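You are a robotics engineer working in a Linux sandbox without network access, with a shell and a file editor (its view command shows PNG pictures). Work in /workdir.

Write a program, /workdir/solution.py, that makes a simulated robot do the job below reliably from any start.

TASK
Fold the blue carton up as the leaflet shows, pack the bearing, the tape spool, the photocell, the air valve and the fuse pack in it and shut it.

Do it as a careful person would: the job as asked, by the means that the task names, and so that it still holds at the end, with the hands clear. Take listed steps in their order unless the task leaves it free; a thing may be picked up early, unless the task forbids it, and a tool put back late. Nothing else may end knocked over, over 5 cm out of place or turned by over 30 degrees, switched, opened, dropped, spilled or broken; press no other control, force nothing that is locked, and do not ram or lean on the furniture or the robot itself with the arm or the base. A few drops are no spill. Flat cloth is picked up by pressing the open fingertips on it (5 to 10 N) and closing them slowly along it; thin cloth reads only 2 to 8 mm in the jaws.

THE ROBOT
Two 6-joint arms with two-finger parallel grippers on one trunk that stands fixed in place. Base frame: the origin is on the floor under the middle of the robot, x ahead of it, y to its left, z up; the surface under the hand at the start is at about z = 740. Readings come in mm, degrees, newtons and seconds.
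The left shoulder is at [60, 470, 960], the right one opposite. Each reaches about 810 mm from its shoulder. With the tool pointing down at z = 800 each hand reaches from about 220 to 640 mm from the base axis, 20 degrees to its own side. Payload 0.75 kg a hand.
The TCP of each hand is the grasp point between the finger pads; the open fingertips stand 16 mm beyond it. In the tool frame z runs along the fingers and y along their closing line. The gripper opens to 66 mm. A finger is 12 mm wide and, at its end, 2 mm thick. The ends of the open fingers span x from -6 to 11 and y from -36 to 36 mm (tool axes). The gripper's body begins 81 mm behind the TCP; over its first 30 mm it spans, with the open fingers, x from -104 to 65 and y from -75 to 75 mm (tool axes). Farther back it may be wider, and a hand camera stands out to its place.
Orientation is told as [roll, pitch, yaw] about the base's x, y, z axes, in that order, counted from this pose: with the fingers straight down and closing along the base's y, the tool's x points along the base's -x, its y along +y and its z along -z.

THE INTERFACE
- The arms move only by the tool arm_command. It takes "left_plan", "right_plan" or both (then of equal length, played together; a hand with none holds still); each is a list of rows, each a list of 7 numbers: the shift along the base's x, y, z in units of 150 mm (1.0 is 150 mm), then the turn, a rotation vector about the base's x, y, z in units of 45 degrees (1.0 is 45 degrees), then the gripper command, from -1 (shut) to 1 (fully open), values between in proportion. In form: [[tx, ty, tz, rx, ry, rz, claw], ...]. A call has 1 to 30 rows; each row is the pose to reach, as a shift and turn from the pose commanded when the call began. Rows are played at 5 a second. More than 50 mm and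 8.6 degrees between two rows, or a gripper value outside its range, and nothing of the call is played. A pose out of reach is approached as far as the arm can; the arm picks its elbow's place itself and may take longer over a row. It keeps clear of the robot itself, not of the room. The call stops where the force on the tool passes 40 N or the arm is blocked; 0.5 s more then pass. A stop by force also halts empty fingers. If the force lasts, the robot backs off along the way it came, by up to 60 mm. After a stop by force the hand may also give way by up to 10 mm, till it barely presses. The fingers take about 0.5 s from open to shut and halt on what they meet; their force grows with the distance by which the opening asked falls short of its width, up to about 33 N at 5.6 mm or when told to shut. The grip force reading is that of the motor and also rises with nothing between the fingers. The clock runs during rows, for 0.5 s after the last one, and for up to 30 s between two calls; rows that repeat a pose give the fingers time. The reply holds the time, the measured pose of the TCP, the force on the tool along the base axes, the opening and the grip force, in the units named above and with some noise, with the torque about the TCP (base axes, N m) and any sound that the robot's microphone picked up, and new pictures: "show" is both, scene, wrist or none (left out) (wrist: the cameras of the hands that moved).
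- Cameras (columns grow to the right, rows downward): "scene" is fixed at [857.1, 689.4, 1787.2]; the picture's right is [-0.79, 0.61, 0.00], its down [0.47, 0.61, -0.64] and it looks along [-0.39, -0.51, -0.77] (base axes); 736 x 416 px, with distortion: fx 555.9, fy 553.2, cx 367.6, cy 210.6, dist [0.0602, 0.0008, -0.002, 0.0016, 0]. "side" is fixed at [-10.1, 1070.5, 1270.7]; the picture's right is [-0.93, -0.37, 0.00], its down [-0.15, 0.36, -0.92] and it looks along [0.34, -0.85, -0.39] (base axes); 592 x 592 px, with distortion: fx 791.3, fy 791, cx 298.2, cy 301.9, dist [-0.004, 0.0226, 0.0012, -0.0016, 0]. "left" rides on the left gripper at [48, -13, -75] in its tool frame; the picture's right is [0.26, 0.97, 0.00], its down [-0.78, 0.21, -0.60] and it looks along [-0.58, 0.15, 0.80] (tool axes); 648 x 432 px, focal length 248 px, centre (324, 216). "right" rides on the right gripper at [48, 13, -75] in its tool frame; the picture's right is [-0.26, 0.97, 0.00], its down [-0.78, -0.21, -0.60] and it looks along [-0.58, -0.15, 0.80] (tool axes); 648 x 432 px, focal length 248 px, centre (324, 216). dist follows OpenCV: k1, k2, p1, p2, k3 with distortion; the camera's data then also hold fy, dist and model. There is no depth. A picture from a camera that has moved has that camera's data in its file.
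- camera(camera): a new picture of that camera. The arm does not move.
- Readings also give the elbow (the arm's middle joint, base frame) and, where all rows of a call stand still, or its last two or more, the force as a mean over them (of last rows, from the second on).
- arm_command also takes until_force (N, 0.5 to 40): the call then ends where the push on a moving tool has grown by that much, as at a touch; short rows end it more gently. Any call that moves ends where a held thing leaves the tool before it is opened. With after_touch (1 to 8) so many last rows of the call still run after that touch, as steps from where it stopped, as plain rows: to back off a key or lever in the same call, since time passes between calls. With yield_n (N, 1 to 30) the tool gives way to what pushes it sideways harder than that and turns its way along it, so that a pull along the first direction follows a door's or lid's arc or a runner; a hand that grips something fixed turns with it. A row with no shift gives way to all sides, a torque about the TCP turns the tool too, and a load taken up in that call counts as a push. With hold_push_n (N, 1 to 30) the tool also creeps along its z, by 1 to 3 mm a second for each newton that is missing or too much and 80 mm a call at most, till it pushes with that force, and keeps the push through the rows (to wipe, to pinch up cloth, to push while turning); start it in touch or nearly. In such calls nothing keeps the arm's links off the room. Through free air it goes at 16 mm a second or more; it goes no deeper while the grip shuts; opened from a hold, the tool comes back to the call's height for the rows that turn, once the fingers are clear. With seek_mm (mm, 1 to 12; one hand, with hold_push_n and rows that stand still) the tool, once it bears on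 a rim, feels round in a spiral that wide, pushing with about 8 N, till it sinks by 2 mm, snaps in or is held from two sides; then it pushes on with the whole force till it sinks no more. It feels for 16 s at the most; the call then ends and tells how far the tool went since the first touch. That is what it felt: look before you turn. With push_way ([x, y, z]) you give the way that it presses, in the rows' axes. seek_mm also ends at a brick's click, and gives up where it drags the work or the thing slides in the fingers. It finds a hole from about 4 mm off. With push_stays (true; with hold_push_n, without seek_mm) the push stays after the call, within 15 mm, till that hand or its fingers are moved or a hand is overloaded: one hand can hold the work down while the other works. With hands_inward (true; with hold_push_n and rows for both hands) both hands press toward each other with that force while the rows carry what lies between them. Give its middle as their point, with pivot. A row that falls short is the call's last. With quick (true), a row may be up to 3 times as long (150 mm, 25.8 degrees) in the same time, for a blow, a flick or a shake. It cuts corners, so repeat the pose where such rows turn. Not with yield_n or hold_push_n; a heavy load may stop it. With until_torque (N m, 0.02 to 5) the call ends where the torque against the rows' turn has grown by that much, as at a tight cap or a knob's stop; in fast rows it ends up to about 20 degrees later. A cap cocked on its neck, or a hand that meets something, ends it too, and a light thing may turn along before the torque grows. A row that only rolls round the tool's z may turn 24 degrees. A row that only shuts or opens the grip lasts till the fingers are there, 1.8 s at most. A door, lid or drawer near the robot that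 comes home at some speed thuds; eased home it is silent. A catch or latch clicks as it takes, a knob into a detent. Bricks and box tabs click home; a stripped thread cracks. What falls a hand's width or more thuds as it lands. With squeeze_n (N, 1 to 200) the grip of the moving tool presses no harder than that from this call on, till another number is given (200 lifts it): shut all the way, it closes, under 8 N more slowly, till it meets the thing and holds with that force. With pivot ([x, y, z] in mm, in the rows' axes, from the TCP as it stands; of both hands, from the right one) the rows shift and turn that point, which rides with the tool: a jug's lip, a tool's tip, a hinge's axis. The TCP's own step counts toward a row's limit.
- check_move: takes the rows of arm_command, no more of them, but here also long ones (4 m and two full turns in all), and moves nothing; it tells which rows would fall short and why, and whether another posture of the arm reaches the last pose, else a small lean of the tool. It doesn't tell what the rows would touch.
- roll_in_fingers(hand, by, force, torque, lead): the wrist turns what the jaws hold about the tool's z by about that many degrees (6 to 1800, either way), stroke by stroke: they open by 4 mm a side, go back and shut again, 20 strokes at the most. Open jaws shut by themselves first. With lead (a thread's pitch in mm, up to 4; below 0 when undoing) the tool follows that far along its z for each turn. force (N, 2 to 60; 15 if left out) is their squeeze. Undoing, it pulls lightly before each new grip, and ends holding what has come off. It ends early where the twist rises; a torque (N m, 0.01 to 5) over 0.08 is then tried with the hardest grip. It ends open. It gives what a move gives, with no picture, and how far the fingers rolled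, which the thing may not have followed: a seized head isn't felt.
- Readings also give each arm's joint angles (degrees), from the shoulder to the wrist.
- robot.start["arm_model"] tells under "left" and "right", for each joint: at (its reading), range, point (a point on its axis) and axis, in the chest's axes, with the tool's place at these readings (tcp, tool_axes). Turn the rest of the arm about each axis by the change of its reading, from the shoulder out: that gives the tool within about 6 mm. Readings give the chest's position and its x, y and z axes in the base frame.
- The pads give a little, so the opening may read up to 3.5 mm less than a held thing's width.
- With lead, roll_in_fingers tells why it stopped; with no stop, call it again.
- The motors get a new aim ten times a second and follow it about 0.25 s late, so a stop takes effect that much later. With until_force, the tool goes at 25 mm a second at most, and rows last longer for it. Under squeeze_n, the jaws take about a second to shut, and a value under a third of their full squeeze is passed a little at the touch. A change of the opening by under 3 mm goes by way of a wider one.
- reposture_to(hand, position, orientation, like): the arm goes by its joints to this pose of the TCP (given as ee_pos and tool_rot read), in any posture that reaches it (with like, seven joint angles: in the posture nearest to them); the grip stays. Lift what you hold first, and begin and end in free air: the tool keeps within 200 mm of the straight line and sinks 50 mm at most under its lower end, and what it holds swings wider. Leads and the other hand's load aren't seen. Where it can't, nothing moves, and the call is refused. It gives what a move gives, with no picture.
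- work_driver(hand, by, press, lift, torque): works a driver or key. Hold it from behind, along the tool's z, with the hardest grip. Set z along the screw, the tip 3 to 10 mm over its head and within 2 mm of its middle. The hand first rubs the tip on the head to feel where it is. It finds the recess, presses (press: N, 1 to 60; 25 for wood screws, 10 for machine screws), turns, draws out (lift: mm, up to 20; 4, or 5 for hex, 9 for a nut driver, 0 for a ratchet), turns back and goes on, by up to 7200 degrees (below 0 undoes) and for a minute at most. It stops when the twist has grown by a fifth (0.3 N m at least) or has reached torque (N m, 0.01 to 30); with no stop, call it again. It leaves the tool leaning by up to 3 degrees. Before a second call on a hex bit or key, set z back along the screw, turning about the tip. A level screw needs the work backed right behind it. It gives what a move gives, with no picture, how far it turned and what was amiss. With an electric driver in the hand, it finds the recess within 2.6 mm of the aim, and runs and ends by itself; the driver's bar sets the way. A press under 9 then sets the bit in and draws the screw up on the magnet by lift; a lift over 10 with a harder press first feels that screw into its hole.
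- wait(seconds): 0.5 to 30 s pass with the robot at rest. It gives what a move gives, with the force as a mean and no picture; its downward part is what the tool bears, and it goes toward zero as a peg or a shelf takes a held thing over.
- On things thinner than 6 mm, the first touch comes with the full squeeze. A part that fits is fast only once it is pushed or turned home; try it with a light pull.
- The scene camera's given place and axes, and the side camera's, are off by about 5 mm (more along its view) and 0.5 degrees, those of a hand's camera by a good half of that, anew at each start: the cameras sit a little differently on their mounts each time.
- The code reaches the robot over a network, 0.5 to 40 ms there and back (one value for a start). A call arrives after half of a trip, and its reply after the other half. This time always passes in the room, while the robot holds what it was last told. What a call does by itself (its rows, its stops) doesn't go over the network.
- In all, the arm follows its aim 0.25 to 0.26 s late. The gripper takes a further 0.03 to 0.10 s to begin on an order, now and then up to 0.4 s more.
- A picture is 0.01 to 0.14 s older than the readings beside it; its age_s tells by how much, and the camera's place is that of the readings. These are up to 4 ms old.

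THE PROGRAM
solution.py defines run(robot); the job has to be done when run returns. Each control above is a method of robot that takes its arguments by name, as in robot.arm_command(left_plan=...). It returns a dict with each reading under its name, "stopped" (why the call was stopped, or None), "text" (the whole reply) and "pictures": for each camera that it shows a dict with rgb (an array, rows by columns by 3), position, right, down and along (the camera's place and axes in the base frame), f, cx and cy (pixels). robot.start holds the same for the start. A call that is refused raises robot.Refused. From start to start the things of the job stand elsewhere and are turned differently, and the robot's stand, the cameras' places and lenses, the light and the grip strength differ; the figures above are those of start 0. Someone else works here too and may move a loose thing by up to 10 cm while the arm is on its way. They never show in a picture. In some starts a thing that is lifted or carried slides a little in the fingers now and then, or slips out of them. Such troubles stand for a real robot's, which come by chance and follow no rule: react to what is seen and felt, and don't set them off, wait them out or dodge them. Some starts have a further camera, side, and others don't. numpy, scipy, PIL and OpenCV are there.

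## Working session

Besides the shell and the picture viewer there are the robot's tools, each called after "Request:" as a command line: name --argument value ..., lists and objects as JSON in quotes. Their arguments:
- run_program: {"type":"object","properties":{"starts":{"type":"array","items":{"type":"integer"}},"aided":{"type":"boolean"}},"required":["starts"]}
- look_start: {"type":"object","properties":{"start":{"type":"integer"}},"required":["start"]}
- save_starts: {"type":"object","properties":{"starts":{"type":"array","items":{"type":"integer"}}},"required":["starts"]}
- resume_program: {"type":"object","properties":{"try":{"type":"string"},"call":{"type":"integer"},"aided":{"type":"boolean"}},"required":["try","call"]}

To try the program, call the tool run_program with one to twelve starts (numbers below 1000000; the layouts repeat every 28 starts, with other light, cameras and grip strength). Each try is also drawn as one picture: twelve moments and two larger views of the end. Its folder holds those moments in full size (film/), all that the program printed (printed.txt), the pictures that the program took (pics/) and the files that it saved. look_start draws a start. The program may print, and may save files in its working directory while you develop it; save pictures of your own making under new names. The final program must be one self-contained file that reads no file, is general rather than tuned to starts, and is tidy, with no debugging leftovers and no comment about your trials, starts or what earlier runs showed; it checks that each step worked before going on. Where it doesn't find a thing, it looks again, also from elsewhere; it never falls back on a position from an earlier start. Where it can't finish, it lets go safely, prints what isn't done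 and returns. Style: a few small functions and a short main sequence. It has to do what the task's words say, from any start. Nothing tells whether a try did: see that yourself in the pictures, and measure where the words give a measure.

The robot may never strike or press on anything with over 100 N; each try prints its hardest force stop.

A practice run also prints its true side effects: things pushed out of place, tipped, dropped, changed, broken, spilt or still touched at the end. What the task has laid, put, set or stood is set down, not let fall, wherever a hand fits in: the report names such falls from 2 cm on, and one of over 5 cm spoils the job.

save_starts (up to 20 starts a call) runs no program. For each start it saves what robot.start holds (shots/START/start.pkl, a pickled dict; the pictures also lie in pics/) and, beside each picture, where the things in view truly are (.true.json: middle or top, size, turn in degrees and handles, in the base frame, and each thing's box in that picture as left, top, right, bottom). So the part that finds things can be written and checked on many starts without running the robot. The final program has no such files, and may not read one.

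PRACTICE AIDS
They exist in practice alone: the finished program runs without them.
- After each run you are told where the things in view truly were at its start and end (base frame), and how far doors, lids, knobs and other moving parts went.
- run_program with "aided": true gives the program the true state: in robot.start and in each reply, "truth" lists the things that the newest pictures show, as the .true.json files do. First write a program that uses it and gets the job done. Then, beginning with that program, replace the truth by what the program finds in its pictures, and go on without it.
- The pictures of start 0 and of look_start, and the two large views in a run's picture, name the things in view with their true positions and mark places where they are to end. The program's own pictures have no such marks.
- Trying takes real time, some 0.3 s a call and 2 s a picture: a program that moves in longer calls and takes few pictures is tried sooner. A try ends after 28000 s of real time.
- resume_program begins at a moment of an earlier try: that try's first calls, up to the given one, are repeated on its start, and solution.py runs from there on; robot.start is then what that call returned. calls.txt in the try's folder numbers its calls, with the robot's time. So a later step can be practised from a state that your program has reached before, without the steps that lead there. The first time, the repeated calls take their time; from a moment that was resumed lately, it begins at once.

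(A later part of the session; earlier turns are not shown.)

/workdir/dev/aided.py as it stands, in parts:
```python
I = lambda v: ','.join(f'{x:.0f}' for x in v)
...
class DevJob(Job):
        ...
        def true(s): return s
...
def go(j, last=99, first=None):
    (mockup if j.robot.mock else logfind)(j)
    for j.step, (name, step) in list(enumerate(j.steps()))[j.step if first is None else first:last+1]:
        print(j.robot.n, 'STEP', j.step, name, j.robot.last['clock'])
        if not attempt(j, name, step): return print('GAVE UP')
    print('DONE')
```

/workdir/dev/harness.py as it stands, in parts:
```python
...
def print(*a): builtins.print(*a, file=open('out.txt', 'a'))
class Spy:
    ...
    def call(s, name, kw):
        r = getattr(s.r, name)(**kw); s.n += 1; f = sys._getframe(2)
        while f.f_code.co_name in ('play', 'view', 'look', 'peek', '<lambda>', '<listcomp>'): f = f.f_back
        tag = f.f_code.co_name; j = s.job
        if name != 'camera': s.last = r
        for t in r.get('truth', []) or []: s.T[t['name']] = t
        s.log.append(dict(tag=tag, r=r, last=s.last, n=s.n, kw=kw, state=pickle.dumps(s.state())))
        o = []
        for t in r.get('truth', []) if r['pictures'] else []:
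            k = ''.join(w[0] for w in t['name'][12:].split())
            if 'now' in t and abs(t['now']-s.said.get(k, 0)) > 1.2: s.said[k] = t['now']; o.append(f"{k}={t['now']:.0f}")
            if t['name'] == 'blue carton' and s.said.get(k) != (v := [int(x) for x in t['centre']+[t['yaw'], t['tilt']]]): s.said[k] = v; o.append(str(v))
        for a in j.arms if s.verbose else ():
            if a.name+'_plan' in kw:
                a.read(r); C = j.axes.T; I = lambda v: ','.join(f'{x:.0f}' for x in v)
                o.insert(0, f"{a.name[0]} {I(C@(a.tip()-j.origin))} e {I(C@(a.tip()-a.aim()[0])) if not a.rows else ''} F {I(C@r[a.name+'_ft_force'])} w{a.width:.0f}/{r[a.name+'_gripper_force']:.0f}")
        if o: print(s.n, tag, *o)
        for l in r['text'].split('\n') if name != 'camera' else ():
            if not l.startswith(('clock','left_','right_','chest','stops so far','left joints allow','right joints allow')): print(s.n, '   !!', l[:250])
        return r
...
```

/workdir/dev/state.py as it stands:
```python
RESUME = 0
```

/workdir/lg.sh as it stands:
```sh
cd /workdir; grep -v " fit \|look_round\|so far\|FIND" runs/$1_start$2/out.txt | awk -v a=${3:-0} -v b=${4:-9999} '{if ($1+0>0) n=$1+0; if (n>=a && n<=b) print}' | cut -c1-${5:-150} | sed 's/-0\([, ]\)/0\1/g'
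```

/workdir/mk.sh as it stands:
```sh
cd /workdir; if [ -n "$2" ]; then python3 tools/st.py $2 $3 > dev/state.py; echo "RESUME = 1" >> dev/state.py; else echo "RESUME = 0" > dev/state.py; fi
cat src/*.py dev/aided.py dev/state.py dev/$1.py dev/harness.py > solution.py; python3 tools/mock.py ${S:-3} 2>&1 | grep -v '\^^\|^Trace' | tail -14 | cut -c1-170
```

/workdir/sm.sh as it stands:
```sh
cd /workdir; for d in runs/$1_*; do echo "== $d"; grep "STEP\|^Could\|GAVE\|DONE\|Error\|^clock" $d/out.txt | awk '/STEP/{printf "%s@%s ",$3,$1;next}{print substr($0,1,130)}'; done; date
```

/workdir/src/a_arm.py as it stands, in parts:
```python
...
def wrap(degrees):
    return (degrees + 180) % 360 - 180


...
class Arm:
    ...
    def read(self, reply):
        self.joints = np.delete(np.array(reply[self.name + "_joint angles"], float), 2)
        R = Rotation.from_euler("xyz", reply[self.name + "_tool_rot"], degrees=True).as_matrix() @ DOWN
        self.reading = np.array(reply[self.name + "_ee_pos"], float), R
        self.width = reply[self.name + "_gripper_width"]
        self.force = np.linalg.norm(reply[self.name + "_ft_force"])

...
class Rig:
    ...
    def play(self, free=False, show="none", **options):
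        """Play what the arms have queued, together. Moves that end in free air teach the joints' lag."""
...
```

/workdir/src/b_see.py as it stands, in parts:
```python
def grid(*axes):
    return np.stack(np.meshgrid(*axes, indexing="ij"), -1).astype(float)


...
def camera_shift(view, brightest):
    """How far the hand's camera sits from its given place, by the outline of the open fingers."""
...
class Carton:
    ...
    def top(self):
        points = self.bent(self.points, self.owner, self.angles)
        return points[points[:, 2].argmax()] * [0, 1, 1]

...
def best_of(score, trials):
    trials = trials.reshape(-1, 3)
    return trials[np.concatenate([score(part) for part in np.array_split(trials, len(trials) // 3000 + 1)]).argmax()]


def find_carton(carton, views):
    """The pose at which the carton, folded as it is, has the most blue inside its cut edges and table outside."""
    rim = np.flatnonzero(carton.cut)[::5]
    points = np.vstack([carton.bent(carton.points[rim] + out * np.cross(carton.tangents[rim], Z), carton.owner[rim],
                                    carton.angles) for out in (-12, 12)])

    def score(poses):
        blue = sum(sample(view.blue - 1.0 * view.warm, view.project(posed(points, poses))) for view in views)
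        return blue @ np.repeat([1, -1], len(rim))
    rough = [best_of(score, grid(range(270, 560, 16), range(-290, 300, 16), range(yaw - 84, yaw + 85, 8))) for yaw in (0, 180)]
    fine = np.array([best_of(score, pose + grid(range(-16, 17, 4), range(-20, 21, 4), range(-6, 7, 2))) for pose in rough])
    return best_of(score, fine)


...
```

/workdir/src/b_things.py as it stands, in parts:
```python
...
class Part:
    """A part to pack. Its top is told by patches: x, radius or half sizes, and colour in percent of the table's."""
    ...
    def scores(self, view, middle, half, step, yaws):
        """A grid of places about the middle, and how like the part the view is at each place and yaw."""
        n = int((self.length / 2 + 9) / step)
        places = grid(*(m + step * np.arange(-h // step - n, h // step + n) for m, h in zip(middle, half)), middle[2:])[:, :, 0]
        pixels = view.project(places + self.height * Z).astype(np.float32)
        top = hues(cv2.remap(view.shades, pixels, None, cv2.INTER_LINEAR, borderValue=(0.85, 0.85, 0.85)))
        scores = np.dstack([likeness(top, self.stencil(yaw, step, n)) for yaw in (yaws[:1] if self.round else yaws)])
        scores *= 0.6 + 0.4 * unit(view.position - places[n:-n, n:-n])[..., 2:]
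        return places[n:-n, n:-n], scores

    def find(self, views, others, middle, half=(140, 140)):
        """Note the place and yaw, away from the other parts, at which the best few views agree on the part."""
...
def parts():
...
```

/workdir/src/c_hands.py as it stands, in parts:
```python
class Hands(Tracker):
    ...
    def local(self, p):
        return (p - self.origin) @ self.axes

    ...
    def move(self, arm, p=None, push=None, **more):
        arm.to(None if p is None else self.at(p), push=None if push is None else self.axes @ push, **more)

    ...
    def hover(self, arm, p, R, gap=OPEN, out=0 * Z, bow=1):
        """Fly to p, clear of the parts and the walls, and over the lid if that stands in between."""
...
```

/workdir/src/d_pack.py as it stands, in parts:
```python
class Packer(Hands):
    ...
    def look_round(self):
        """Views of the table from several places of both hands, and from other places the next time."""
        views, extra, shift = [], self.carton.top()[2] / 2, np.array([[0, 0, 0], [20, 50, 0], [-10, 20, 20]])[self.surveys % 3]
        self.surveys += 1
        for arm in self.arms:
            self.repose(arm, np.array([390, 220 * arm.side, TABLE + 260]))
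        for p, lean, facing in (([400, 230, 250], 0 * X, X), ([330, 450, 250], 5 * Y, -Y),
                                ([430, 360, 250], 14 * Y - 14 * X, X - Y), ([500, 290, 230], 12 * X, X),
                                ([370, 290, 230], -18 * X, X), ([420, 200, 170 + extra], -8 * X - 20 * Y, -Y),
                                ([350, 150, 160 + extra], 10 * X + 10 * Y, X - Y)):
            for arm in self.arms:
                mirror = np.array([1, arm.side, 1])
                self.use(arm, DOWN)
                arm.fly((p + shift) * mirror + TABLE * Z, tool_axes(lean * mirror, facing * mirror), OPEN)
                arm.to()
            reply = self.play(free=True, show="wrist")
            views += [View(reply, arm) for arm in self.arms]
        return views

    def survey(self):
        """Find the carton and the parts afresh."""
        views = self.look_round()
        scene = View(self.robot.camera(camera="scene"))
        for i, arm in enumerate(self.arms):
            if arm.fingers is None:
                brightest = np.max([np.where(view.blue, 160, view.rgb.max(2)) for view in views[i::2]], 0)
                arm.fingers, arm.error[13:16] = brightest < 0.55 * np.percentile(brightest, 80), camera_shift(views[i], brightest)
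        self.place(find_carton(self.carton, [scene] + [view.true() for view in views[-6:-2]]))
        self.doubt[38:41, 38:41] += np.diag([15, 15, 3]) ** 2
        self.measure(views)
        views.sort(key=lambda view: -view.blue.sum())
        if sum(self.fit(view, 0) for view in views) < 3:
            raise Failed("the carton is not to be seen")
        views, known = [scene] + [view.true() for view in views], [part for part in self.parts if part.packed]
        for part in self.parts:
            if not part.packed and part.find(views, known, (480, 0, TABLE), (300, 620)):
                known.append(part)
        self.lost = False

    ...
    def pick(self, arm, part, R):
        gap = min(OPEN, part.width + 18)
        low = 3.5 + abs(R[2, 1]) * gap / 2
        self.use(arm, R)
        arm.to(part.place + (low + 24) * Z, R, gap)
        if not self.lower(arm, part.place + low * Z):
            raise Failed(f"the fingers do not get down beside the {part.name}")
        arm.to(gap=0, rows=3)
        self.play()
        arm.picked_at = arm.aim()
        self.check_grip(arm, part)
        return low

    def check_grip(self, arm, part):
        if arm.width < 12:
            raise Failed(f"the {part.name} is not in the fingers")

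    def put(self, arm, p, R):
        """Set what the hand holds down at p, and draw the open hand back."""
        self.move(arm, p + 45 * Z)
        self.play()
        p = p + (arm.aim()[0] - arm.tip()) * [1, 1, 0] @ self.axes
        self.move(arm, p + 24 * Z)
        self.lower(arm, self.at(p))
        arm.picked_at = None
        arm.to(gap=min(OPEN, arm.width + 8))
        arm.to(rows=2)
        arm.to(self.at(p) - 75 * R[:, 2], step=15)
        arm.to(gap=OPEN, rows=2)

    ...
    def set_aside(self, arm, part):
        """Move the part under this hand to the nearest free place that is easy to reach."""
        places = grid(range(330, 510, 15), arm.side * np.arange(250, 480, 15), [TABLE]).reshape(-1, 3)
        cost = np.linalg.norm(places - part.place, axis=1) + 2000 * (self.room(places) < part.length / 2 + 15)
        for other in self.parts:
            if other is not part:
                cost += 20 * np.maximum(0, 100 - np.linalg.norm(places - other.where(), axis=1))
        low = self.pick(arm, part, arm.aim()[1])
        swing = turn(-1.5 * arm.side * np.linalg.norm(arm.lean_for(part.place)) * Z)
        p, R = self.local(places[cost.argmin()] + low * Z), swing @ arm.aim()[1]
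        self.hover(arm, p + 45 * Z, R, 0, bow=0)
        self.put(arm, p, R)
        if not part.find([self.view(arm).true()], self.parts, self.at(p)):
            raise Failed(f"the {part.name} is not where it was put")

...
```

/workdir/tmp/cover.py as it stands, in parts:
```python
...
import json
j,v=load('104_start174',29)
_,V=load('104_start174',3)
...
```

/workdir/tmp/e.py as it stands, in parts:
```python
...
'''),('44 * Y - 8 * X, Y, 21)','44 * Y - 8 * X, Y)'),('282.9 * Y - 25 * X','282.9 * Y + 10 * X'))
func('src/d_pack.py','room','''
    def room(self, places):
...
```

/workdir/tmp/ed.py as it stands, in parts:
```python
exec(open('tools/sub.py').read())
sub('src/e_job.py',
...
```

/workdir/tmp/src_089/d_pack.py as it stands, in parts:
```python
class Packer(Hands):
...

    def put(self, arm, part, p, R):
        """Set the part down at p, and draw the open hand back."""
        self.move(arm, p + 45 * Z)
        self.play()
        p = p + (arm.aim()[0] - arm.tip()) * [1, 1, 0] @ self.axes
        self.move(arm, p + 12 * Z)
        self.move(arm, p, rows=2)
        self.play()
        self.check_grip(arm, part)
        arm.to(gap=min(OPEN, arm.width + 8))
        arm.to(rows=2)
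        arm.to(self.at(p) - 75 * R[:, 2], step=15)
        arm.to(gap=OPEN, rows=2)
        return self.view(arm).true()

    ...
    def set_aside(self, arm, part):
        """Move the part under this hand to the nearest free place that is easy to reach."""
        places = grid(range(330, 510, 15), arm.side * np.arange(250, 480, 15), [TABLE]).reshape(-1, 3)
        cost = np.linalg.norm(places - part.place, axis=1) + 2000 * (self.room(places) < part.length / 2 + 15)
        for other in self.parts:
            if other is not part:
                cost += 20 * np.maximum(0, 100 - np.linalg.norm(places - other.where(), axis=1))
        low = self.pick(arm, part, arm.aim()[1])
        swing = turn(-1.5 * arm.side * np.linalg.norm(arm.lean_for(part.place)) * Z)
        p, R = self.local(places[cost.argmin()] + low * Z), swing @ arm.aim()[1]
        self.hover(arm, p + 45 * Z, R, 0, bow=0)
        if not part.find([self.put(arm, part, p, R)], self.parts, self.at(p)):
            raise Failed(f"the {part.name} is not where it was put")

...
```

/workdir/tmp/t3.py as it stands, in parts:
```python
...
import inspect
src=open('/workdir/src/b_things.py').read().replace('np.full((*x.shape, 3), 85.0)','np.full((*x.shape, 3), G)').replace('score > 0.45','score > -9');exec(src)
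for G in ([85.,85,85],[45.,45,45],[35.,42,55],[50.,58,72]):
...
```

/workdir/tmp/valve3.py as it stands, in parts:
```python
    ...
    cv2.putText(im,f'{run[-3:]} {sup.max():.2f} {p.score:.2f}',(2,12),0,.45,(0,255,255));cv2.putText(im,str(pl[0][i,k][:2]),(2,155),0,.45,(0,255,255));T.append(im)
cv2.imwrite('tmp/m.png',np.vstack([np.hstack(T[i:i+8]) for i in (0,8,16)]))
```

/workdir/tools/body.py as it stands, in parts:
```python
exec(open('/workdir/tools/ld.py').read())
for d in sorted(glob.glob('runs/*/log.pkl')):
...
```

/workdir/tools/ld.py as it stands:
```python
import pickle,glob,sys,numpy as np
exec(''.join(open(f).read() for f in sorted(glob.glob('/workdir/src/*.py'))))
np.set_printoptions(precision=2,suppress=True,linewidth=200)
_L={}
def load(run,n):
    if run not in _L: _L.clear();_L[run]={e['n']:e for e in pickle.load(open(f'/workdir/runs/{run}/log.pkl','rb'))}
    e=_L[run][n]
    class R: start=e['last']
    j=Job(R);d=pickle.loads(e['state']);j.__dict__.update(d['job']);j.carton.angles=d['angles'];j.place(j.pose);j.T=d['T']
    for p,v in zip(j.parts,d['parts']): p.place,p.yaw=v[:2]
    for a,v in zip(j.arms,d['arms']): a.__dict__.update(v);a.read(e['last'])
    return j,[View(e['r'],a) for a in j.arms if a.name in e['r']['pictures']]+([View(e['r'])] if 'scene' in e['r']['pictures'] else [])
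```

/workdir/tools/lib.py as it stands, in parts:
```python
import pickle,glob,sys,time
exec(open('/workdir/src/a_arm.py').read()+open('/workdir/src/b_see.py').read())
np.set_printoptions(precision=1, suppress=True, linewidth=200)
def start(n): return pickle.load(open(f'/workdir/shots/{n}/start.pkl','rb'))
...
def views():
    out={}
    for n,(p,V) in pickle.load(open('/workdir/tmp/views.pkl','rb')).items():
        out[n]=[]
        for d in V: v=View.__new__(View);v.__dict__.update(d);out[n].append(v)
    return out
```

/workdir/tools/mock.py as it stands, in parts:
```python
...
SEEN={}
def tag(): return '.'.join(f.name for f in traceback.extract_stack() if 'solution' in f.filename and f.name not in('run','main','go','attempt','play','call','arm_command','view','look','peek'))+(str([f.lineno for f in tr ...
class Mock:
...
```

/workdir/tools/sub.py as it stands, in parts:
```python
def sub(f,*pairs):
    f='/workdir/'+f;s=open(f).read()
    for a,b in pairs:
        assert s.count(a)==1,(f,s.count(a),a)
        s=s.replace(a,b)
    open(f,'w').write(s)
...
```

```bash
cd /workdir && python3 - <<'EOF'
exec(open('tools/sub.py').read())
sub('src/d_pack.py',
('''    def put(self, arm, p, R):
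        """Set what the hand holds down at p, and draw the open hand back."""
        self.move(arm, p + 45 * Z)
        self.play()
''','''    def put(self, arm, part, p, R):
        """Set the part that the hand holds down at p, and draw the open hand back."""
        self.move(arm, p + 45 * Z)
        self.play()
        self.check_grip(arm, part)
'''),
('''        self.hover(arm, p + 45 * Z, R, 0, bow=0)
        self.put(arm, p, R)''','''        self.hover(arm, p + 45 * Z, R, 0, bow=0)
        self.put(arm, part, p, R)'''),
('''        self.check_grip(arm, part)
        self.put(arm, p, R)''','''        self.put(arm, part, p, R)'''),
('''        views, extra, shift = [], self.carton.top()[2] / 2, np.array([[0, 0, 0], [20, 50, 0], [-10, 20, 20]])[self.surveys % 3]
''','''        views, extra = [], self.carton.top()[2] / 2
        shift = np.array([[0, 0, 0], [20, 50, 0], [-10, 20, 20]])[self.surveys % 3]
'''),
('''                arm.fingers, arm.error[13:16] = brightest < 0.55 * np.percentile(brightest, 80), camera_shift(views[i], brightest)
''','''                arm.fingers = brightest < 0.55 * np.percentile(brightest, 80)
                arm.error[13:16] = camera_shift(views[i], brightest)
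'''))
sub('src/b_see.py',('''    rough = [best_of(score, grid(range(270, 560, 16), range(-290, 300, 16), range(yaw - 84, yaw + 85, 8))) for yaw in (0, 180)]
''','''    rough = [best_of(score, grid(range(270, 560, 16), range(-290, 300, 16), range(yaw - 84, yaw + 85, 8)))
             for yaw in (0, 180)]
'''))
sub('src/b_things.py',('''        places = grid(*(m + step * np.arange(-h // step - n, h // step + n) for m, h in zip(middle, half)), middle[2:])[:, :, 0]
''','''        x, y = (m + step * np.arange(-h // step - n, h // step + n) for m, h in zip(middle, half))
        places = grid(x, y, middle[2:])[:, :, 0]
'''))
EOF
cat > dev/drop.py <<'EOF'
TRIES = 4
def main(j):
    rng = np.random.default_rng(int(abs(j.robot.start['left_ft_force'][0] * 1000 + j.robot.start['left_ee_pos'][0] * 10)))
    todo = set(range(5)); play = j.play
    def dropping(*a, **k):
        f = sys._getframe(1)
        if f.f_code.co_name == 'carry_in' and (arm := f.f_locals['arm']).picked_at and (i := j.parts.index(f.f_locals['part'])) in todo:
            todo.remove(i); n = rng.integers(1, min(len(arm.rows) - 3, 14))
            print(j.robot.n, 'DROP', j.parts[i].name, n, len(arm.rows), I(j.local(arm.rows[n][0])))
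            arm.rows[n:n + 2] = [(p, R, 66) for p, R, _ in arm.rows[n:n + 2]]
        return play(*a, **k)
    j.play = dropping
    go(j)
EOF
sed -i "s/('play', 'view', 'look', 'peek', /('play', 'dropping', 'view', 'look', 'peek', /" dev/harness.py; sed -i "s/'play','call',/'play','dropping','call',/" tools/mock.py; sh mk.sh drop; grep DROP tmp/mock3/out.txt
```

```text
    job.let_go()
  File "/workdir/solution.py", line 800, in let_go
    self.play()
  File "/workdir/solution.py", line 1427, in dropping
    return play(*a, **k)
  File "/workdir/solution.py", line 1373, in play
    return super().play(free, show, **o)
  File "/workdir/solution.py", line 259, in play
    reply = self.robot.arm_command(**plans, show=show if last else "none", **options)
  File "/workdir/solution.py", line 1468, in arm_command
    def arm_command(s, **kw): return s.call('arm_command', kw)
  File "/workdir/solution.py", line 1443, in call
    s.log.append(dict(tag=tag, r=r, last=s.last, n=s.n, kw=kw, state=pickle.dumps(s.state())))
AttributeError: Can't get local object 'main.<locals>.dropping'
```

```bash
cd /workdir && sed -i 's/play = j.play/play = DevJob.play/; s/j.play = dropping/DevJob.play = dropping/' dev/drop.py && sh mk.sh drop; grep DROP tmp/mock3/out.txt
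```

```text
ok 224 calls 588 s
  fold_wings.fold.sweep.engage.touch right limit (16, [41, 23, 136, 111, 21, -159])
  fold_wings.fold.sweep.engage right limit (16, [41, 23, 136, 110, 21, -158])
  fold_wings.fold.sweep right limit (18, [40, 23, 135, 109, 21, -157])
  pack.carry_in.put.lower right limit (19, [59, 63, 43, -22, 62, -111])
  pack.carry_in right limit (17, [59, 64, 43, -23, 62, -111])
153 DROP bearing 5 27 6,-250,94
165 DROP tape spool 4 11 -114,-128,92
177 DROP photocell 4 31 126,-145,93
190 DROP air valve 3 42 -85,467,96
203 DROP fuse pack 5 29 53,428,124
```

Request:
run_program --starts '[199,202,214]' --aided true

```text
start 199: the program ran to its end; ended at 1087 s after 354 calls; force stops 0; side effects: none; picture: runs/110_start199/film.png
truly, at the start (base frame, mm): blue carton middle [396.0, 20.0, 741.0], turned 173.0 degrees; bearing middle [373.0, 360.0, 749.0], turned -137.0 degrees; blue carton inside top [396.0, 19.0, 743.0], turned 173.0 degrees; tape spool middle [529.0, 282.0, 749.0], turned 66.0 degrees; photocell middle [266.0, 235.0, 749.0], turned -103.0 degrees; air valve middle [469.0, -368.0, 750.0], turned -5.0 degrees; fuse pack middle [299.0, -407.0, 749.0], turned -82.0 degrees; blue carton back wall middle [383.0, -84.0, 741.0], turned to -0.0 degrees (shut 90.0, open 0.0); blue carton right back ear middle [263.0, -68.0, 741.0], turned to 0.0 degrees (shut 90.0, open 0.0); blue carton lid middle [370.0, -184.0, 741.0], turned to 0.0 degrees (shut 90.0, open 0.0); blue carton right lid wing middle [260.0, -173.0, 741.0], turned to 0.0 degrees (shut 90.0, open 0.0); blue carton right side middle [277.0, 36.0, 741.0], turned to 0.0 degrees (shut 90.0, open 0.0); blue carton left back ear middle [502.0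, -99.0, 741.0], turned to 0.0 degrees (shut 90.0, open 0.0); blue carton left lid wing middle [479.0, -201.0, 741.0], turned to 0.0 degrees (shut 90.0, open 0.0); blue carton lid flap middle [357.0, -279.0, 741.0], turned to 0.0 degrees (shut 90.0, open 0.0); blue carton left side middle [516.0, 5.0, 741.0], turned to 0.0 degrees (shut 90.0, open 0.0)
truly, at the end (base frame, mm): blue carton middle [398.0, 76.0, 741.0], turned -176.0 degrees; bearing middle [398.0, 100.0, 752.0], turned 70.0 degrees; blue carton inside top [398.0, 74.0, 743.0], turned -176.0 degrees; tape spool middle [452.0, 100.0, 752.0], turned -179.0 degrees; photocell middle [342.0, 105.0, 752.0], turned 94.0 degrees; air valve middle [446.0, 41.0, 753.0], turned -177.0 degrees; fuse pack middle [359.0, 36.0, 752.0], turned -176.0 degrees; blue carton wall top middle [392.0, 154.0, 789.0], turned to 94.1 degrees (shut 90.0, open 0.0); blue carton front wall middle [392.0, 157.0, 766.0], turned to 89.4 degrees (shut 90.0, open 0.0); blue carton inner wall middle [393.0, 150.0, 765.0], turned to 85.0 degrees (shut 90.0, open 0.0); blue carton lid flap middle [393.0, 146.0, 764.0], turned to 85.0 degrees (shut 90.0, open 0.0); blue carton right front ear middle [325.0, 149.0, 766.0], turned to 89.6 degrees (shut 90.0, open 0.0); blue carton left front ear middle [460.0, 159.0, 766.0], turned to 89.6 degrees (shut 90.0, open 0.0); blue carton lid middle [399.0, 69.0, 787.0], turned to 94.7 degrees (shut 90.0, open 0.0); blue carton right side middle [302.0, 69.0, 766.0], turned to 89.7 degrees (shut 90.0, open 0.0); blue carton right lid wing middle [306.0, 64.0, 768.0], turned to 88.4 degrees (shut 90.0, open 0.0)
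truly, parts that move: blue carton back wall turns from 90 (shut) to 0 (open) degrees: -0 at the start, -2.3 to 90.6 on the way, 88.5 at the end; blue carton right back ear turns from 90 (shut) to 0 (open) degrees: 0 at the start, -78.8 to 172 on the way, 90.1 at the end; blue carton lid turns from 90 (shut) to 0 (open) degrees: 0 at the start, -0.3 to 94.9 on the way, 94.7 at the end; blue carton right lid wing turns from 90 (shut) to 0 (open) degrees: 0 at the start, 0 to 172 on the way, 88.4 at the end; blue carton right side turns from 90 (shut) to 0 (open) degrees: 0 at the start, 0 to 161.4 on the way, 89.7 at the end; blue carton left back ear turns from 90 (shut) to 0 (open) degrees: 0 at the start, -54.2 to 172 on the way, 89.3 at the end; blue carton left lid wing turns from 90 (shut) to 0 (open) degrees: 0 at the start, 0 to 172 on the way, 89.7 at the end; blue carton lid flap turns from 90 (shut) to 0 (open) degrees: 0 at the start, 0 to 131.1 on the way, 85 at the end

start 202: the program ran to its end; ended at 1014 s after 316 calls; force stops 0; side effects: kit valve was dropped, not set down; air valve was let fall 7 cm into its place; picture: runs/110_start202/film.png
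truly, at the start (base frame, mm): blue carton middle [440.0, 74.0, 741.0], turned -177.0 degrees; bearing middle [445.0, 426.0, 749.0], turned -77.0 degrees; blue carton inside top [440.0, 73.0, 743.0], turned -177.0 degrees; tape spool middle [325.0, 308.0, 749.0], turned -141.0 degrees; photocell middle [311.0, 440.0, 749.0], turned -172.0 degrees; air valve middle [408.0, -499.0, 750.0], turned -57.0 degrees; fuse pack middle [464.0, -383.0, 749.0], turned -149.0 degrees; blue carton right lid wing middle [339.0, -140.0, 741.0], turned to 0.0 degrees (shut 90.0, open 0.0); blue carton right back ear middle [324.0, -36.0, 741.0], turned to 0.0 degrees (shut 90.0, open 0.0); blue carton lid middle [449.0, -132.0, 741.0], turned to 0.0 degrees (shut 90.0, open 0.0); blue carton back wall middle [444.0, -31.0, 741.0], turned to -0.0 degrees (shut 90.0, open 0.0); blue carton inner wall middle [432.0, 234.0, 741.0], turned to 0.0 degrees (shut 90.0, open 0.0); blue carton wall top middle [433.0, 207.0, 741.0], turned to -0.0 degrees (shut 90.0, open 0.0); blue carton lid flap middle [454.0, -228.0, 741.0], turned to 0.0 degrees (shut 90.0, open 0.0); blue carton front wall middle [435.0, 180.0, 741.0], turned to -0.0 degrees (shut 90.0, open 0.0); blue carton right side middle [319.0, 69.0, 741.0], turned to 0.0 degrees (shut 90.0, open 0.0)
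truly, at the end (base frame, mm): blue carton middle [405.0, 73.0, 741.0], turned -178.0 degrees; bearing middle [405.0, 96.0, 752.0], turned 109.0 degrees; blue carton inside top [405.0, 72.0, 743.0], turned -178.0 degrees; tape spool middle [461.0, 95.0, 752.0], turned 61.0 degrees; photocell middle [349.0, 92.0, 752.0], turned -90.0 degrees; air valve middle [415.0, -461.0, 753.0], turned -34.0 degrees; fuse pack middle [464.0, -383.0, 749.0], turned -149.0 degrees; blue carton wall top middle [402.0, 152.0, 789.0], turned to 94.4 degrees (shut 90.0, open 0.0); blue carton front wall middle [402.0, 155.0, 766.0], turned to 89.4 degrees (shut 90.0, open 0.0); blue carton inner wall middle [403.0, 148.0, 765.0], turned to 84.7 degrees (shut 90.0, open 0.0); blue carton right front ear middle [335.0, 150.0, 766.0], turned to 89.6 degrees (shut 90.0, open 0.0); blue carton left front ear middle [470.0, 154.0, 766.0], turned to 89.6 degrees (shut 90.0, open 0.0); blue carton lid flap middle [412.0, -143.0, 899.0], turned to 62.5 degrees (shut 90.0, open 0.0); blue carton right side middle [308.0, 70.0, 766.0], turned to 89.6 degrees (shut 90.0, open 0.0); blue carton left side middle [502.0, 76.0, 766.0], turned to 89.8 degrees (shut 90.0, open 0.0); blue carton lid middle [411.0, -100.0, 823.0], turned to 19.6 degrees (shut 90.0, open 0.0)
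truly, parts that move: blue carton right lid wing turns from 90 (shut) to 0 (open) degrees: 0 at the start, 0 to 172 on the way, 89.9 at the end; blue carton right back ear turns from 90 (shut) to 0 (open) degrees: 0 at the start, -76.7 to 172 on the way, 89.9 at the end; blue carton lid turns from 90 (shut) to 0 (open) degrees: 0 at the start, -0.4 to 45.1 on the way, 19.6 at the end; blue carton back wall turns from 90 (shut) to 0 (open) degrees: -0 at the start, -2.3 to 30.5 on the way, 29.7 at the end; blue carton inner wall turns from 90 (shut) to 0 (open) degrees: 0 at the start, 0 to 101 on the way, 84.7 at the end; blue carton wall top turns from 90 (shut) to 0 (open) degrees: -0 at the start, -0.1 to 95 on the way, 94.4 at the end; blue carton lid flap turns from 90 (shut) to 0 (open) degrees: 0 at the start, 0 to 125.4 on the way, 62.5 at the end; blue carton front wall turns from 90 (shut) to 0 (open) degrees: -0 at the start, -0.1 to 89.6 on the way, 89.4 at the end

start 214: the program ran to its end; ended at 1039 s after 344 calls; force stops 0; side effects: none; picture: runs/110_start214/film.png
truly, at the start (base frame, mm): blue carton middle [409.0, 69.0, 741.0], turned 169.0 degrees; bearing middle [395.0, 422.0, 749.0], turned -99.0 degrees; blue carton inside top [409.0, 68.0, 743.0], turned 169.0 degrees; tape spool middle [606.0, 346.0, 749.0], turned 164.0 degrees; photocell middle [282.0, 403.0, 749.0], turned -60.0 degrees; air valve middle [430.0, -415.0, 750.0], turned 61.0 degrees; fuse pack middle [541.0, -255.0, 749.0], turned 13.0 degrees; blue carton lid middle [371.0, -133.0, 741.0], turned to 0.0 degrees (shut 90.0, open 0.0); blue carton right lid wing middle [262.0, -115.0, 741.0], turned to 0.0 degrees (shut 90.0, open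 0.0); blue carton back wall middle [390.0, -34.0, 741.0], turned to -0.0 degrees (shut 90.0, open 0.0); blue carton right back ear middle [271.0, -11.0, 741.0], turned to 0.0 degrees (shut 90.0, open 0.0); blue carton lid flap middle [353.0, -228.0, 741.0], turned to 0.0 degrees (shut 90.0, open 0.0); blue carton left lid wing middle [479.0, -157.0, 741.0], turned to 0.0 degrees (shut 90.0, open 0.0); blue carton left back ear middle [508.0, -57.0, 741.0], turned to 0.0 degrees (shut 90.0, open 0.0); blue carton inner wall middle [440.0, 227.0, 741.0], turned to 0.0 degrees (shut 90.0, open 0.0); blue carton right side middle [291.0, 92.0, 741.0], turned to 0.0 degrees (shut 90.0, open 0.0)
truly, at the end (base frame, mm): blue carton middle [405.0, 77.0, 741.0], turned -176.0 degrees; bearing middle [408.0, 101.0, 752.0], turned 49.0 degrees; blue carton inside top [405.0, 75.0, 743.0], turned -176.0 degrees; tape spool middle [458.0, 100.0, 752.0], turned 178.0 degrees; photocell middle [347.0, 110.0, 752.0], turned 97.0 degrees; air valve middle [448.0, 41.0, 753.0], turned -176.0 degrees; fuse pack middle [369.0, 39.0, 752.0], turned -176.0 degrees; blue carton wall top middle [399.0, 155.0, 789.0], turned to 93.4 degrees (shut 90.0, open 0.0); blue carton front wall middle [399.0, 158.0, 766.0], turned to 89.4 degrees (shut 90.0, open 0.0); blue carton inner wall middle [399.0, 151.0, 766.0], turned to 85.7 degrees (shut 90.0, open 0.0); blue carton lid flap middle [400.0, 147.0, 764.0], turned to 84.9 degrees (shut 90.0, open 0.0); blue carton right front ear middle [332.0, 150.0, 766.0], turned to 89.6 degrees (shut 90.0, open 0.0); blue carton left front ear middle [466.0, 160.0, 766.0], turned to 89.6 degrees (shut 90.0, open 0.0); blue carton lid middle [405.0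, 70.0, 786.0], turned to 94.8 degrees (shut 90.0, open 0.0); blue carton right side middle [308.0, 70.0, 766.0], turned to 89.7 degrees (shut 90.0, open 0.0); blue carton right lid wing middle [313.0, 65.0, 768.0], turned to 89.0 degrees (shut 90.0, open 0.0)
truly, parts that move: blue carton lid turns from 90 (shut) to 0 (open) degrees: 0 at the start, -0.4 to 95 on the way, 94.8 at the end; blue carton right lid wing turns from 90 (shut) to 0 (open) degrees: 0 at the start, 0 to 172 on the way, 89 at the end; blue carton back wall turns from 90 (shut) to 0 (open) degrees: -0 at the start, -2.5 to 90.6 on the way, 88.6 at the end; blue carton right back ear turns from 90 (shut) to 0 (open) degrees: 0 at the start, -76.6 to 172 on the way, 90.1 at the end; blue carton lid flap turns from 90 (shut) to 0 (open) degrees: 0 at the start, -0.1 to 128.5 on the way, 84.9 at the end; blue carton left lid wing turns from 90 (shut) to 0 (open) degrees: 0 at the start, 0 to 172 on the way, 90.1 at the end; blue carton left back ear turns from 90 (shut) to 0 (open) degrees: 0 at the start, -52.6 to 171.7 on the way, 90.1 at the end; blue carton inner wall turns from 90 (shut) to 0 (open) degrees: 0 at the start, 0 to 109.2 on the way, 85.7 at the end
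```

```bash
cd /workdir && sh sm.sh 110; for s in 199 202 214; do sed -n '/STEP 9/,$p' runs/110_start$s/out.txt | grep -a "DROP\|FIND\|Could" | awk '/DROP/{n=$3} /FIND/{if($3!=n)next} {print}' | cut -c1-110; echo; done
```

```text
== runs/110_start199
0@0 1@16 2@20 3@62 4@71 5@81 6@99 7@133 8@153 9@158 Could not pack the bearing: the bearing is not in the fingers
10@190 Could not pack the tape spool: the tape spool is not in the fingers
11@222 Could not pack the photocell: the photocell is not in the fingers
Could not pack the photocell: the photocell is not in the fingers
12@273 Could not pack the air valve: the air valve is not in the fingers
13@307 Could not pack the fuse pack: the fuse pack is not in the fingers
14@340 DONE
clock 1086.9
== runs/110_start202
0@0 1@10 2@14 3@56 4@65 5@75 6@95 7@139 8@159 9@164 Could not pack the bearing: the bearing is not in the fingers
10@196 Could not pack the tape spool: the tape spool is not in the fingers
11@228 Could not pack the photocell: the photocell is not in the fingers
12@260 Could not pack the air valve: the air valve is not in the fingers
Could not pack the air valve: the air valve is not to be seen
Could not pack the air valve: the air valve is not to be seen
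Could not pack the air valve: the air valve is not to be seen
GAVE UP
clock 1014.3
== runs/110_start214
0@0 1@22 2@26 3@68 4@84 5@94 6@112 7@141 8@161 9@166 Could not pack the bearing: the bearing is not in the fingers
10@198 Could not pack the tape spool: the tape spool is not in the fingers
11@230 Could not pack the photocell: the photocell is not in the fingers
12@262 Could not pack the air valve: the air valve is not in the fingers
13@296 Could not pack the fuse pack: the fuse pack is not in the fingers
14@330 DONE
clock 1038.6
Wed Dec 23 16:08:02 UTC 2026
163 DROP bearing 3 27 3,-279,98
Could not pack the bearing: the bearing is not in the fingers
178 FIND bearing True 0.93 377,363 err 3,1 yaw -0 z [740.0, 758.0] 0
181 FIND bearing True 0.89 376,364 err 2,2 yaw -0 z [740.0, 758.0] 0
195 DROP tape spool 7 11 -67,-28,97
Could not pack the tape spool: the tape spool is not in the fingers
210 FIND tape spool True 0.92 540,194 err 6,0 yaw 0 z [740.0, 758.0] 180
213 FIND tape spool True 0.94 539,195 err 5,1 yaw 0 z [740.0, 758.0] 180
227 DROP photocell 3 31 120,-162,95
Could not pack the photocell: the photocell is not in the fingers
243 FIND photocell True 0.89 272,241 err 5,6 yaw 0 z [740.0, 759.0] 0
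246 FIND photocell True 0.86 269,235 err 8,34 yaw 0 z [740.0, 759.0] 0
Could not pack the photocell: the photocell is not in the fingers
260 FIND photocell True 0.61 261,161 err 8,10 yaw 0 z [740.0, 759.0] 0
263 FIND photocell True 0.82 256,158 err 3,7 yaw 0 z [740.0, 759.0] 0
278 DROP air valve 6 43 -53,449,125
Could not pack the air valve: the air valve is not in the fingers
294 FIND air valve True 0.54 490,-438 err 5,0 yaw 1 z [739.0, 762.0] 179
297 FIND air valve True 0.58 489,-437 err 4,1 yaw 1 z [739.0, 762.0] 179
312 DROP fuse pack 12 30 9,311,205
Could not pack the fuse pack: the fuse pack is not in the fingers
327 FIND fuse pack True 0.82 406,-252 err 5,0 yaw 1 z [740.0, 759.0] 0
330 FIND fuse pack True 0.82 405,-252 err 4,0 yaw -1 z [740.0, 759.0] 0

169 DROP bearing 1 29 -63,-352,81
Could not pack the bearing: the bearing is not in the fingers
184 FIND bearing True 0.91 437,429 err -6,2 yaw 0 z [740.0, 758.0] 0
187 FIND bearing True 0.89 437,430 err -6,3 yaw 0 z [740.0, 758.0] 0
201 DROP tape spool 2 27 65,-231,101
Could not pack the tape spool: the tape spool is not in the fingers
216 FIND tape spool True 0.95 318,316 err -5,1 yaw -0 z [740.0, 758.0] 0
219 FIND tape spool True 0.95 317,317 err -6,2 yaw -0 z [740.0, 758.0] 0
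233 DROP photocell 8 17 5,-193,103
Could not pack the photocell: the photocell is not in the fingers
248 FIND photocell True 0.92 375,308 err -3,7 yaw 2 z [740.0, 759.0] 0
251 FIND photocell True 0.90 375,307 err -3,6 yaw 0 z [740.0, 759.0] 0
265 DROP air valve 11 50 -24,514,127
Could not pack the air valve: the air valve is not in the fingers
281 FIND air valve True 0.53 414,-465 err -1,-4 yaw 12 z [740.0, 766.0] 90
284 FIND air valve False 0.40
Could not pack the air valve: the air valve is not to be seen
296 FIND air valve True 0.54 414,-465 err -1,-4 yaw 12 z [740.0, 766.0] 90
299 FIND air valve False 0.39
Could not pack the air valve: the air valve is not to be seen
311 FIND air valve True 0.53 407,-465 err -8,-4 yaw 12 z [740.0, 766.0] 90
314 FIND air valve False 0.40
Could not pack the air valve: the air valve is not to be seen

171 DROP bearing 10 29 -39,-252,98
Could not pack the bearing: the bearing is not in the fingers
186 FIND bearing True 0.89 434,338 err 3,1 yaw -0 z [740.0, 758.0] 0
189 FIND bearing True 0.88 434,339 err 3,2 yaw -0 z [740.0, 758.0] 0
203 DROP tape spool 8 14 -117,-77,112
Could not pack the tape spool: the tape spool is not in the fingers
218 FIND tape spool True 0.93 547,207 err 3,-1 yaw 0 z [740.0, 758.0] 0
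221 FIND tape spool True 0.93 548,208 err 4,0 yaw 0 z [740.0, 758.0] 0
235 DROP photocell 7 26 64,-271,103
Could not pack the photocell: the photocell is not in the fingers
250 FIND photocell True 0.90 323,358 err -2,4 yaw -1 z [740.0, 759.0] 0
253 FIND photocell True 0.89 321,359 err -4,5 yaw -1 z [740.0, 759.0] 0
267 DROP air valve 3 34 -14,499,114
Could not pack the air valve: the air valve is not in the fingers
283 FIND air valve True 0.84 433,-443 err 1,1 yaw 0 z [740.0, 761.0] 0
286 FIND air valve True 0.74 434,-443 err 2,1 yaw 0 z [740.0, 761.0] 0
301 DROP fuse pack 2 40 99,472,99
Could not pack the fuse pack: the fuse pack is not in the fingers
317 FIND fuse pack True 0.86 333,-398 err 3,1 yaw 0 z [740.0, 759.0] 0
320 FIND fuse pack True 0.88 332,-398 err 2,1 yaw 0 z [740.0, 759.0] 0
```

```bash
cd /workdir && cat > tmp/valve4.py <<'EOF'
exec(open('/workdir/tools/ld.py').read())
black=(33,35,42);body=(92,97,113)
def V(port): return Part('air valve',(78,26,21),(0,0,0),(-14,(25,13),body),(25,(14,13),black),(-26,6,port),(-4,6,port))
C=[V((54,49,40)),V((60,58,55)),V((66,66,68)),V((76,78,86)),V(body)];T=[]
for run,n in (('110_start202',284),('110_start202',314),('110_start199',297),('110_start214',286),('104_start174',227)):
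    j,vs=load(run,n);v=[v for v in vs if v.arm.name=='right'][0].true();o=[]
    for p in C: p.find([v],[],j.parts[3].place);o.append(f"{p.score:.2f} y{wrap(2*(p.yaw-j.T['air valve']['yaw']))/2:.0f}")
    print(run,n,*o,sep=' | ');T.append(v.rgb[:260,180:460,::-1].clip(0,255).astype(np.uint8))
cv2.imwrite('tmp/m.png',np.hstack(T))
EOF
python3 tmp/valve4.py; sh lg.sh 110 202 99 139 120 | grep -a "FIT\|sweep\|touch" | cut -c1-130
```

```text
110_start202 | 284 | 0.40 y16 | 0.52 y4 | 0.58 y4 | 0.61 y4 | 0.63 y2
110_start202 | 314 | 0.40 y16 | 0.52 y2 | 0.58 y2 | 0.61 y2 | 0.62 y2
110_start199 | 297 | 0.58 y1 | 0.73 y1 | 0.79 y1 | 0.83 y1 | 0.84 y1
110_start214 | 286 | 0.74 y0 | 0.70 y0 | 0.65 y0 | 0.59 y0 | 0.52 y0
104_start174 | 227 | 0.68 y1 | 0.66 y1 | 0.61 y1 | 0.56 y1 | 0.50 y1
108 FIT l ok (250, 246) pose 398,75,180 err -6,3,0 wob 0,0,-0
112 FIT r ok (175, 171) pose 399,74,180 err -6,3,0 wob 0,0,0 nw -0/0
113 touch r 140,256,0 e 2,2,-1 F 3,4,8 w66/0 l 1,204,3 e -1,1,-1 F 1,-4,25 w0/23
115 sweep r 93,270,29 e -26,15,0 F -1,-1,-4 w66/0 l 1,204,3 e -1,1,-1 F -3,-8,23 w0/23
117 FIT r ok (189, 185) pose 396,73,181 err -4,2,-1 wob 0,0,0 nw 4/6
118 touch r 138,254,0 e 1,0,-1 F 5,6,16 w66/0 l 1,204,3 e -1,0,-1 F 4,-4,26 w0/24
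120 sweep r 106,262,28 e -13,7,0 F 6,-2,-4 w66/0 l 1,204,3 e -1,1,-1 F -6,-5,28 w0/24
122 FIT r ok (168, 166) pose 395,73,182 err -5,2,0 wob 0,0,0 nw 32/33
123 touch r 137,256,0 e 0,2,-1 F 6,9,18 w66/0 l 2,203,3 e -2,0,-1 F 5,-8,22 w0/23
125 sweep r 58,255,7 e 1,1,2 F 13,12,23 w31/4 l 2,204,3 e -1,1,0 F 3,-7,20 w0/23
127 FIT r ok (159, 156) pose 393,72,182 err -5,2,0 wob 0,0,0 nw 90/90
129 FIT r ok (184, 181) pose 392,72,182 err -6,2,0 wob 0,0,0 fw 0/0
130 touch r -137,254,1 e 1,0,0 F 8,2,12 w65/0 l 2,204,3 e -1,2,-1 F -1,1,21 w0/23
132 sweep r -118,257,28 e 1,3,-1 F -21,0,4 w66/2 l 3,204,4 e 0,2,0 F 6,4,18 w0/23
134 FIT r ok (192, 188) pose 394,71,181 err -6,2,0 wob 0,0,0 fw 18/17
135 touch r -136,255,1 e 1,1,0 F 12,6,15 w64/0 l 1,204,4 e 0,3,0 F -3,4,16 w0/23
137 sweep r -56,253,8 e 0,-1,2 F 0,2,14 w29/0 l 1,204,4 e 0,3,0 F 0,5,15 w0/23
139 FIT r ok (180, 177) pose 394,72,181 err -7,3,0 wob 0,0,0 fw 90/90
```

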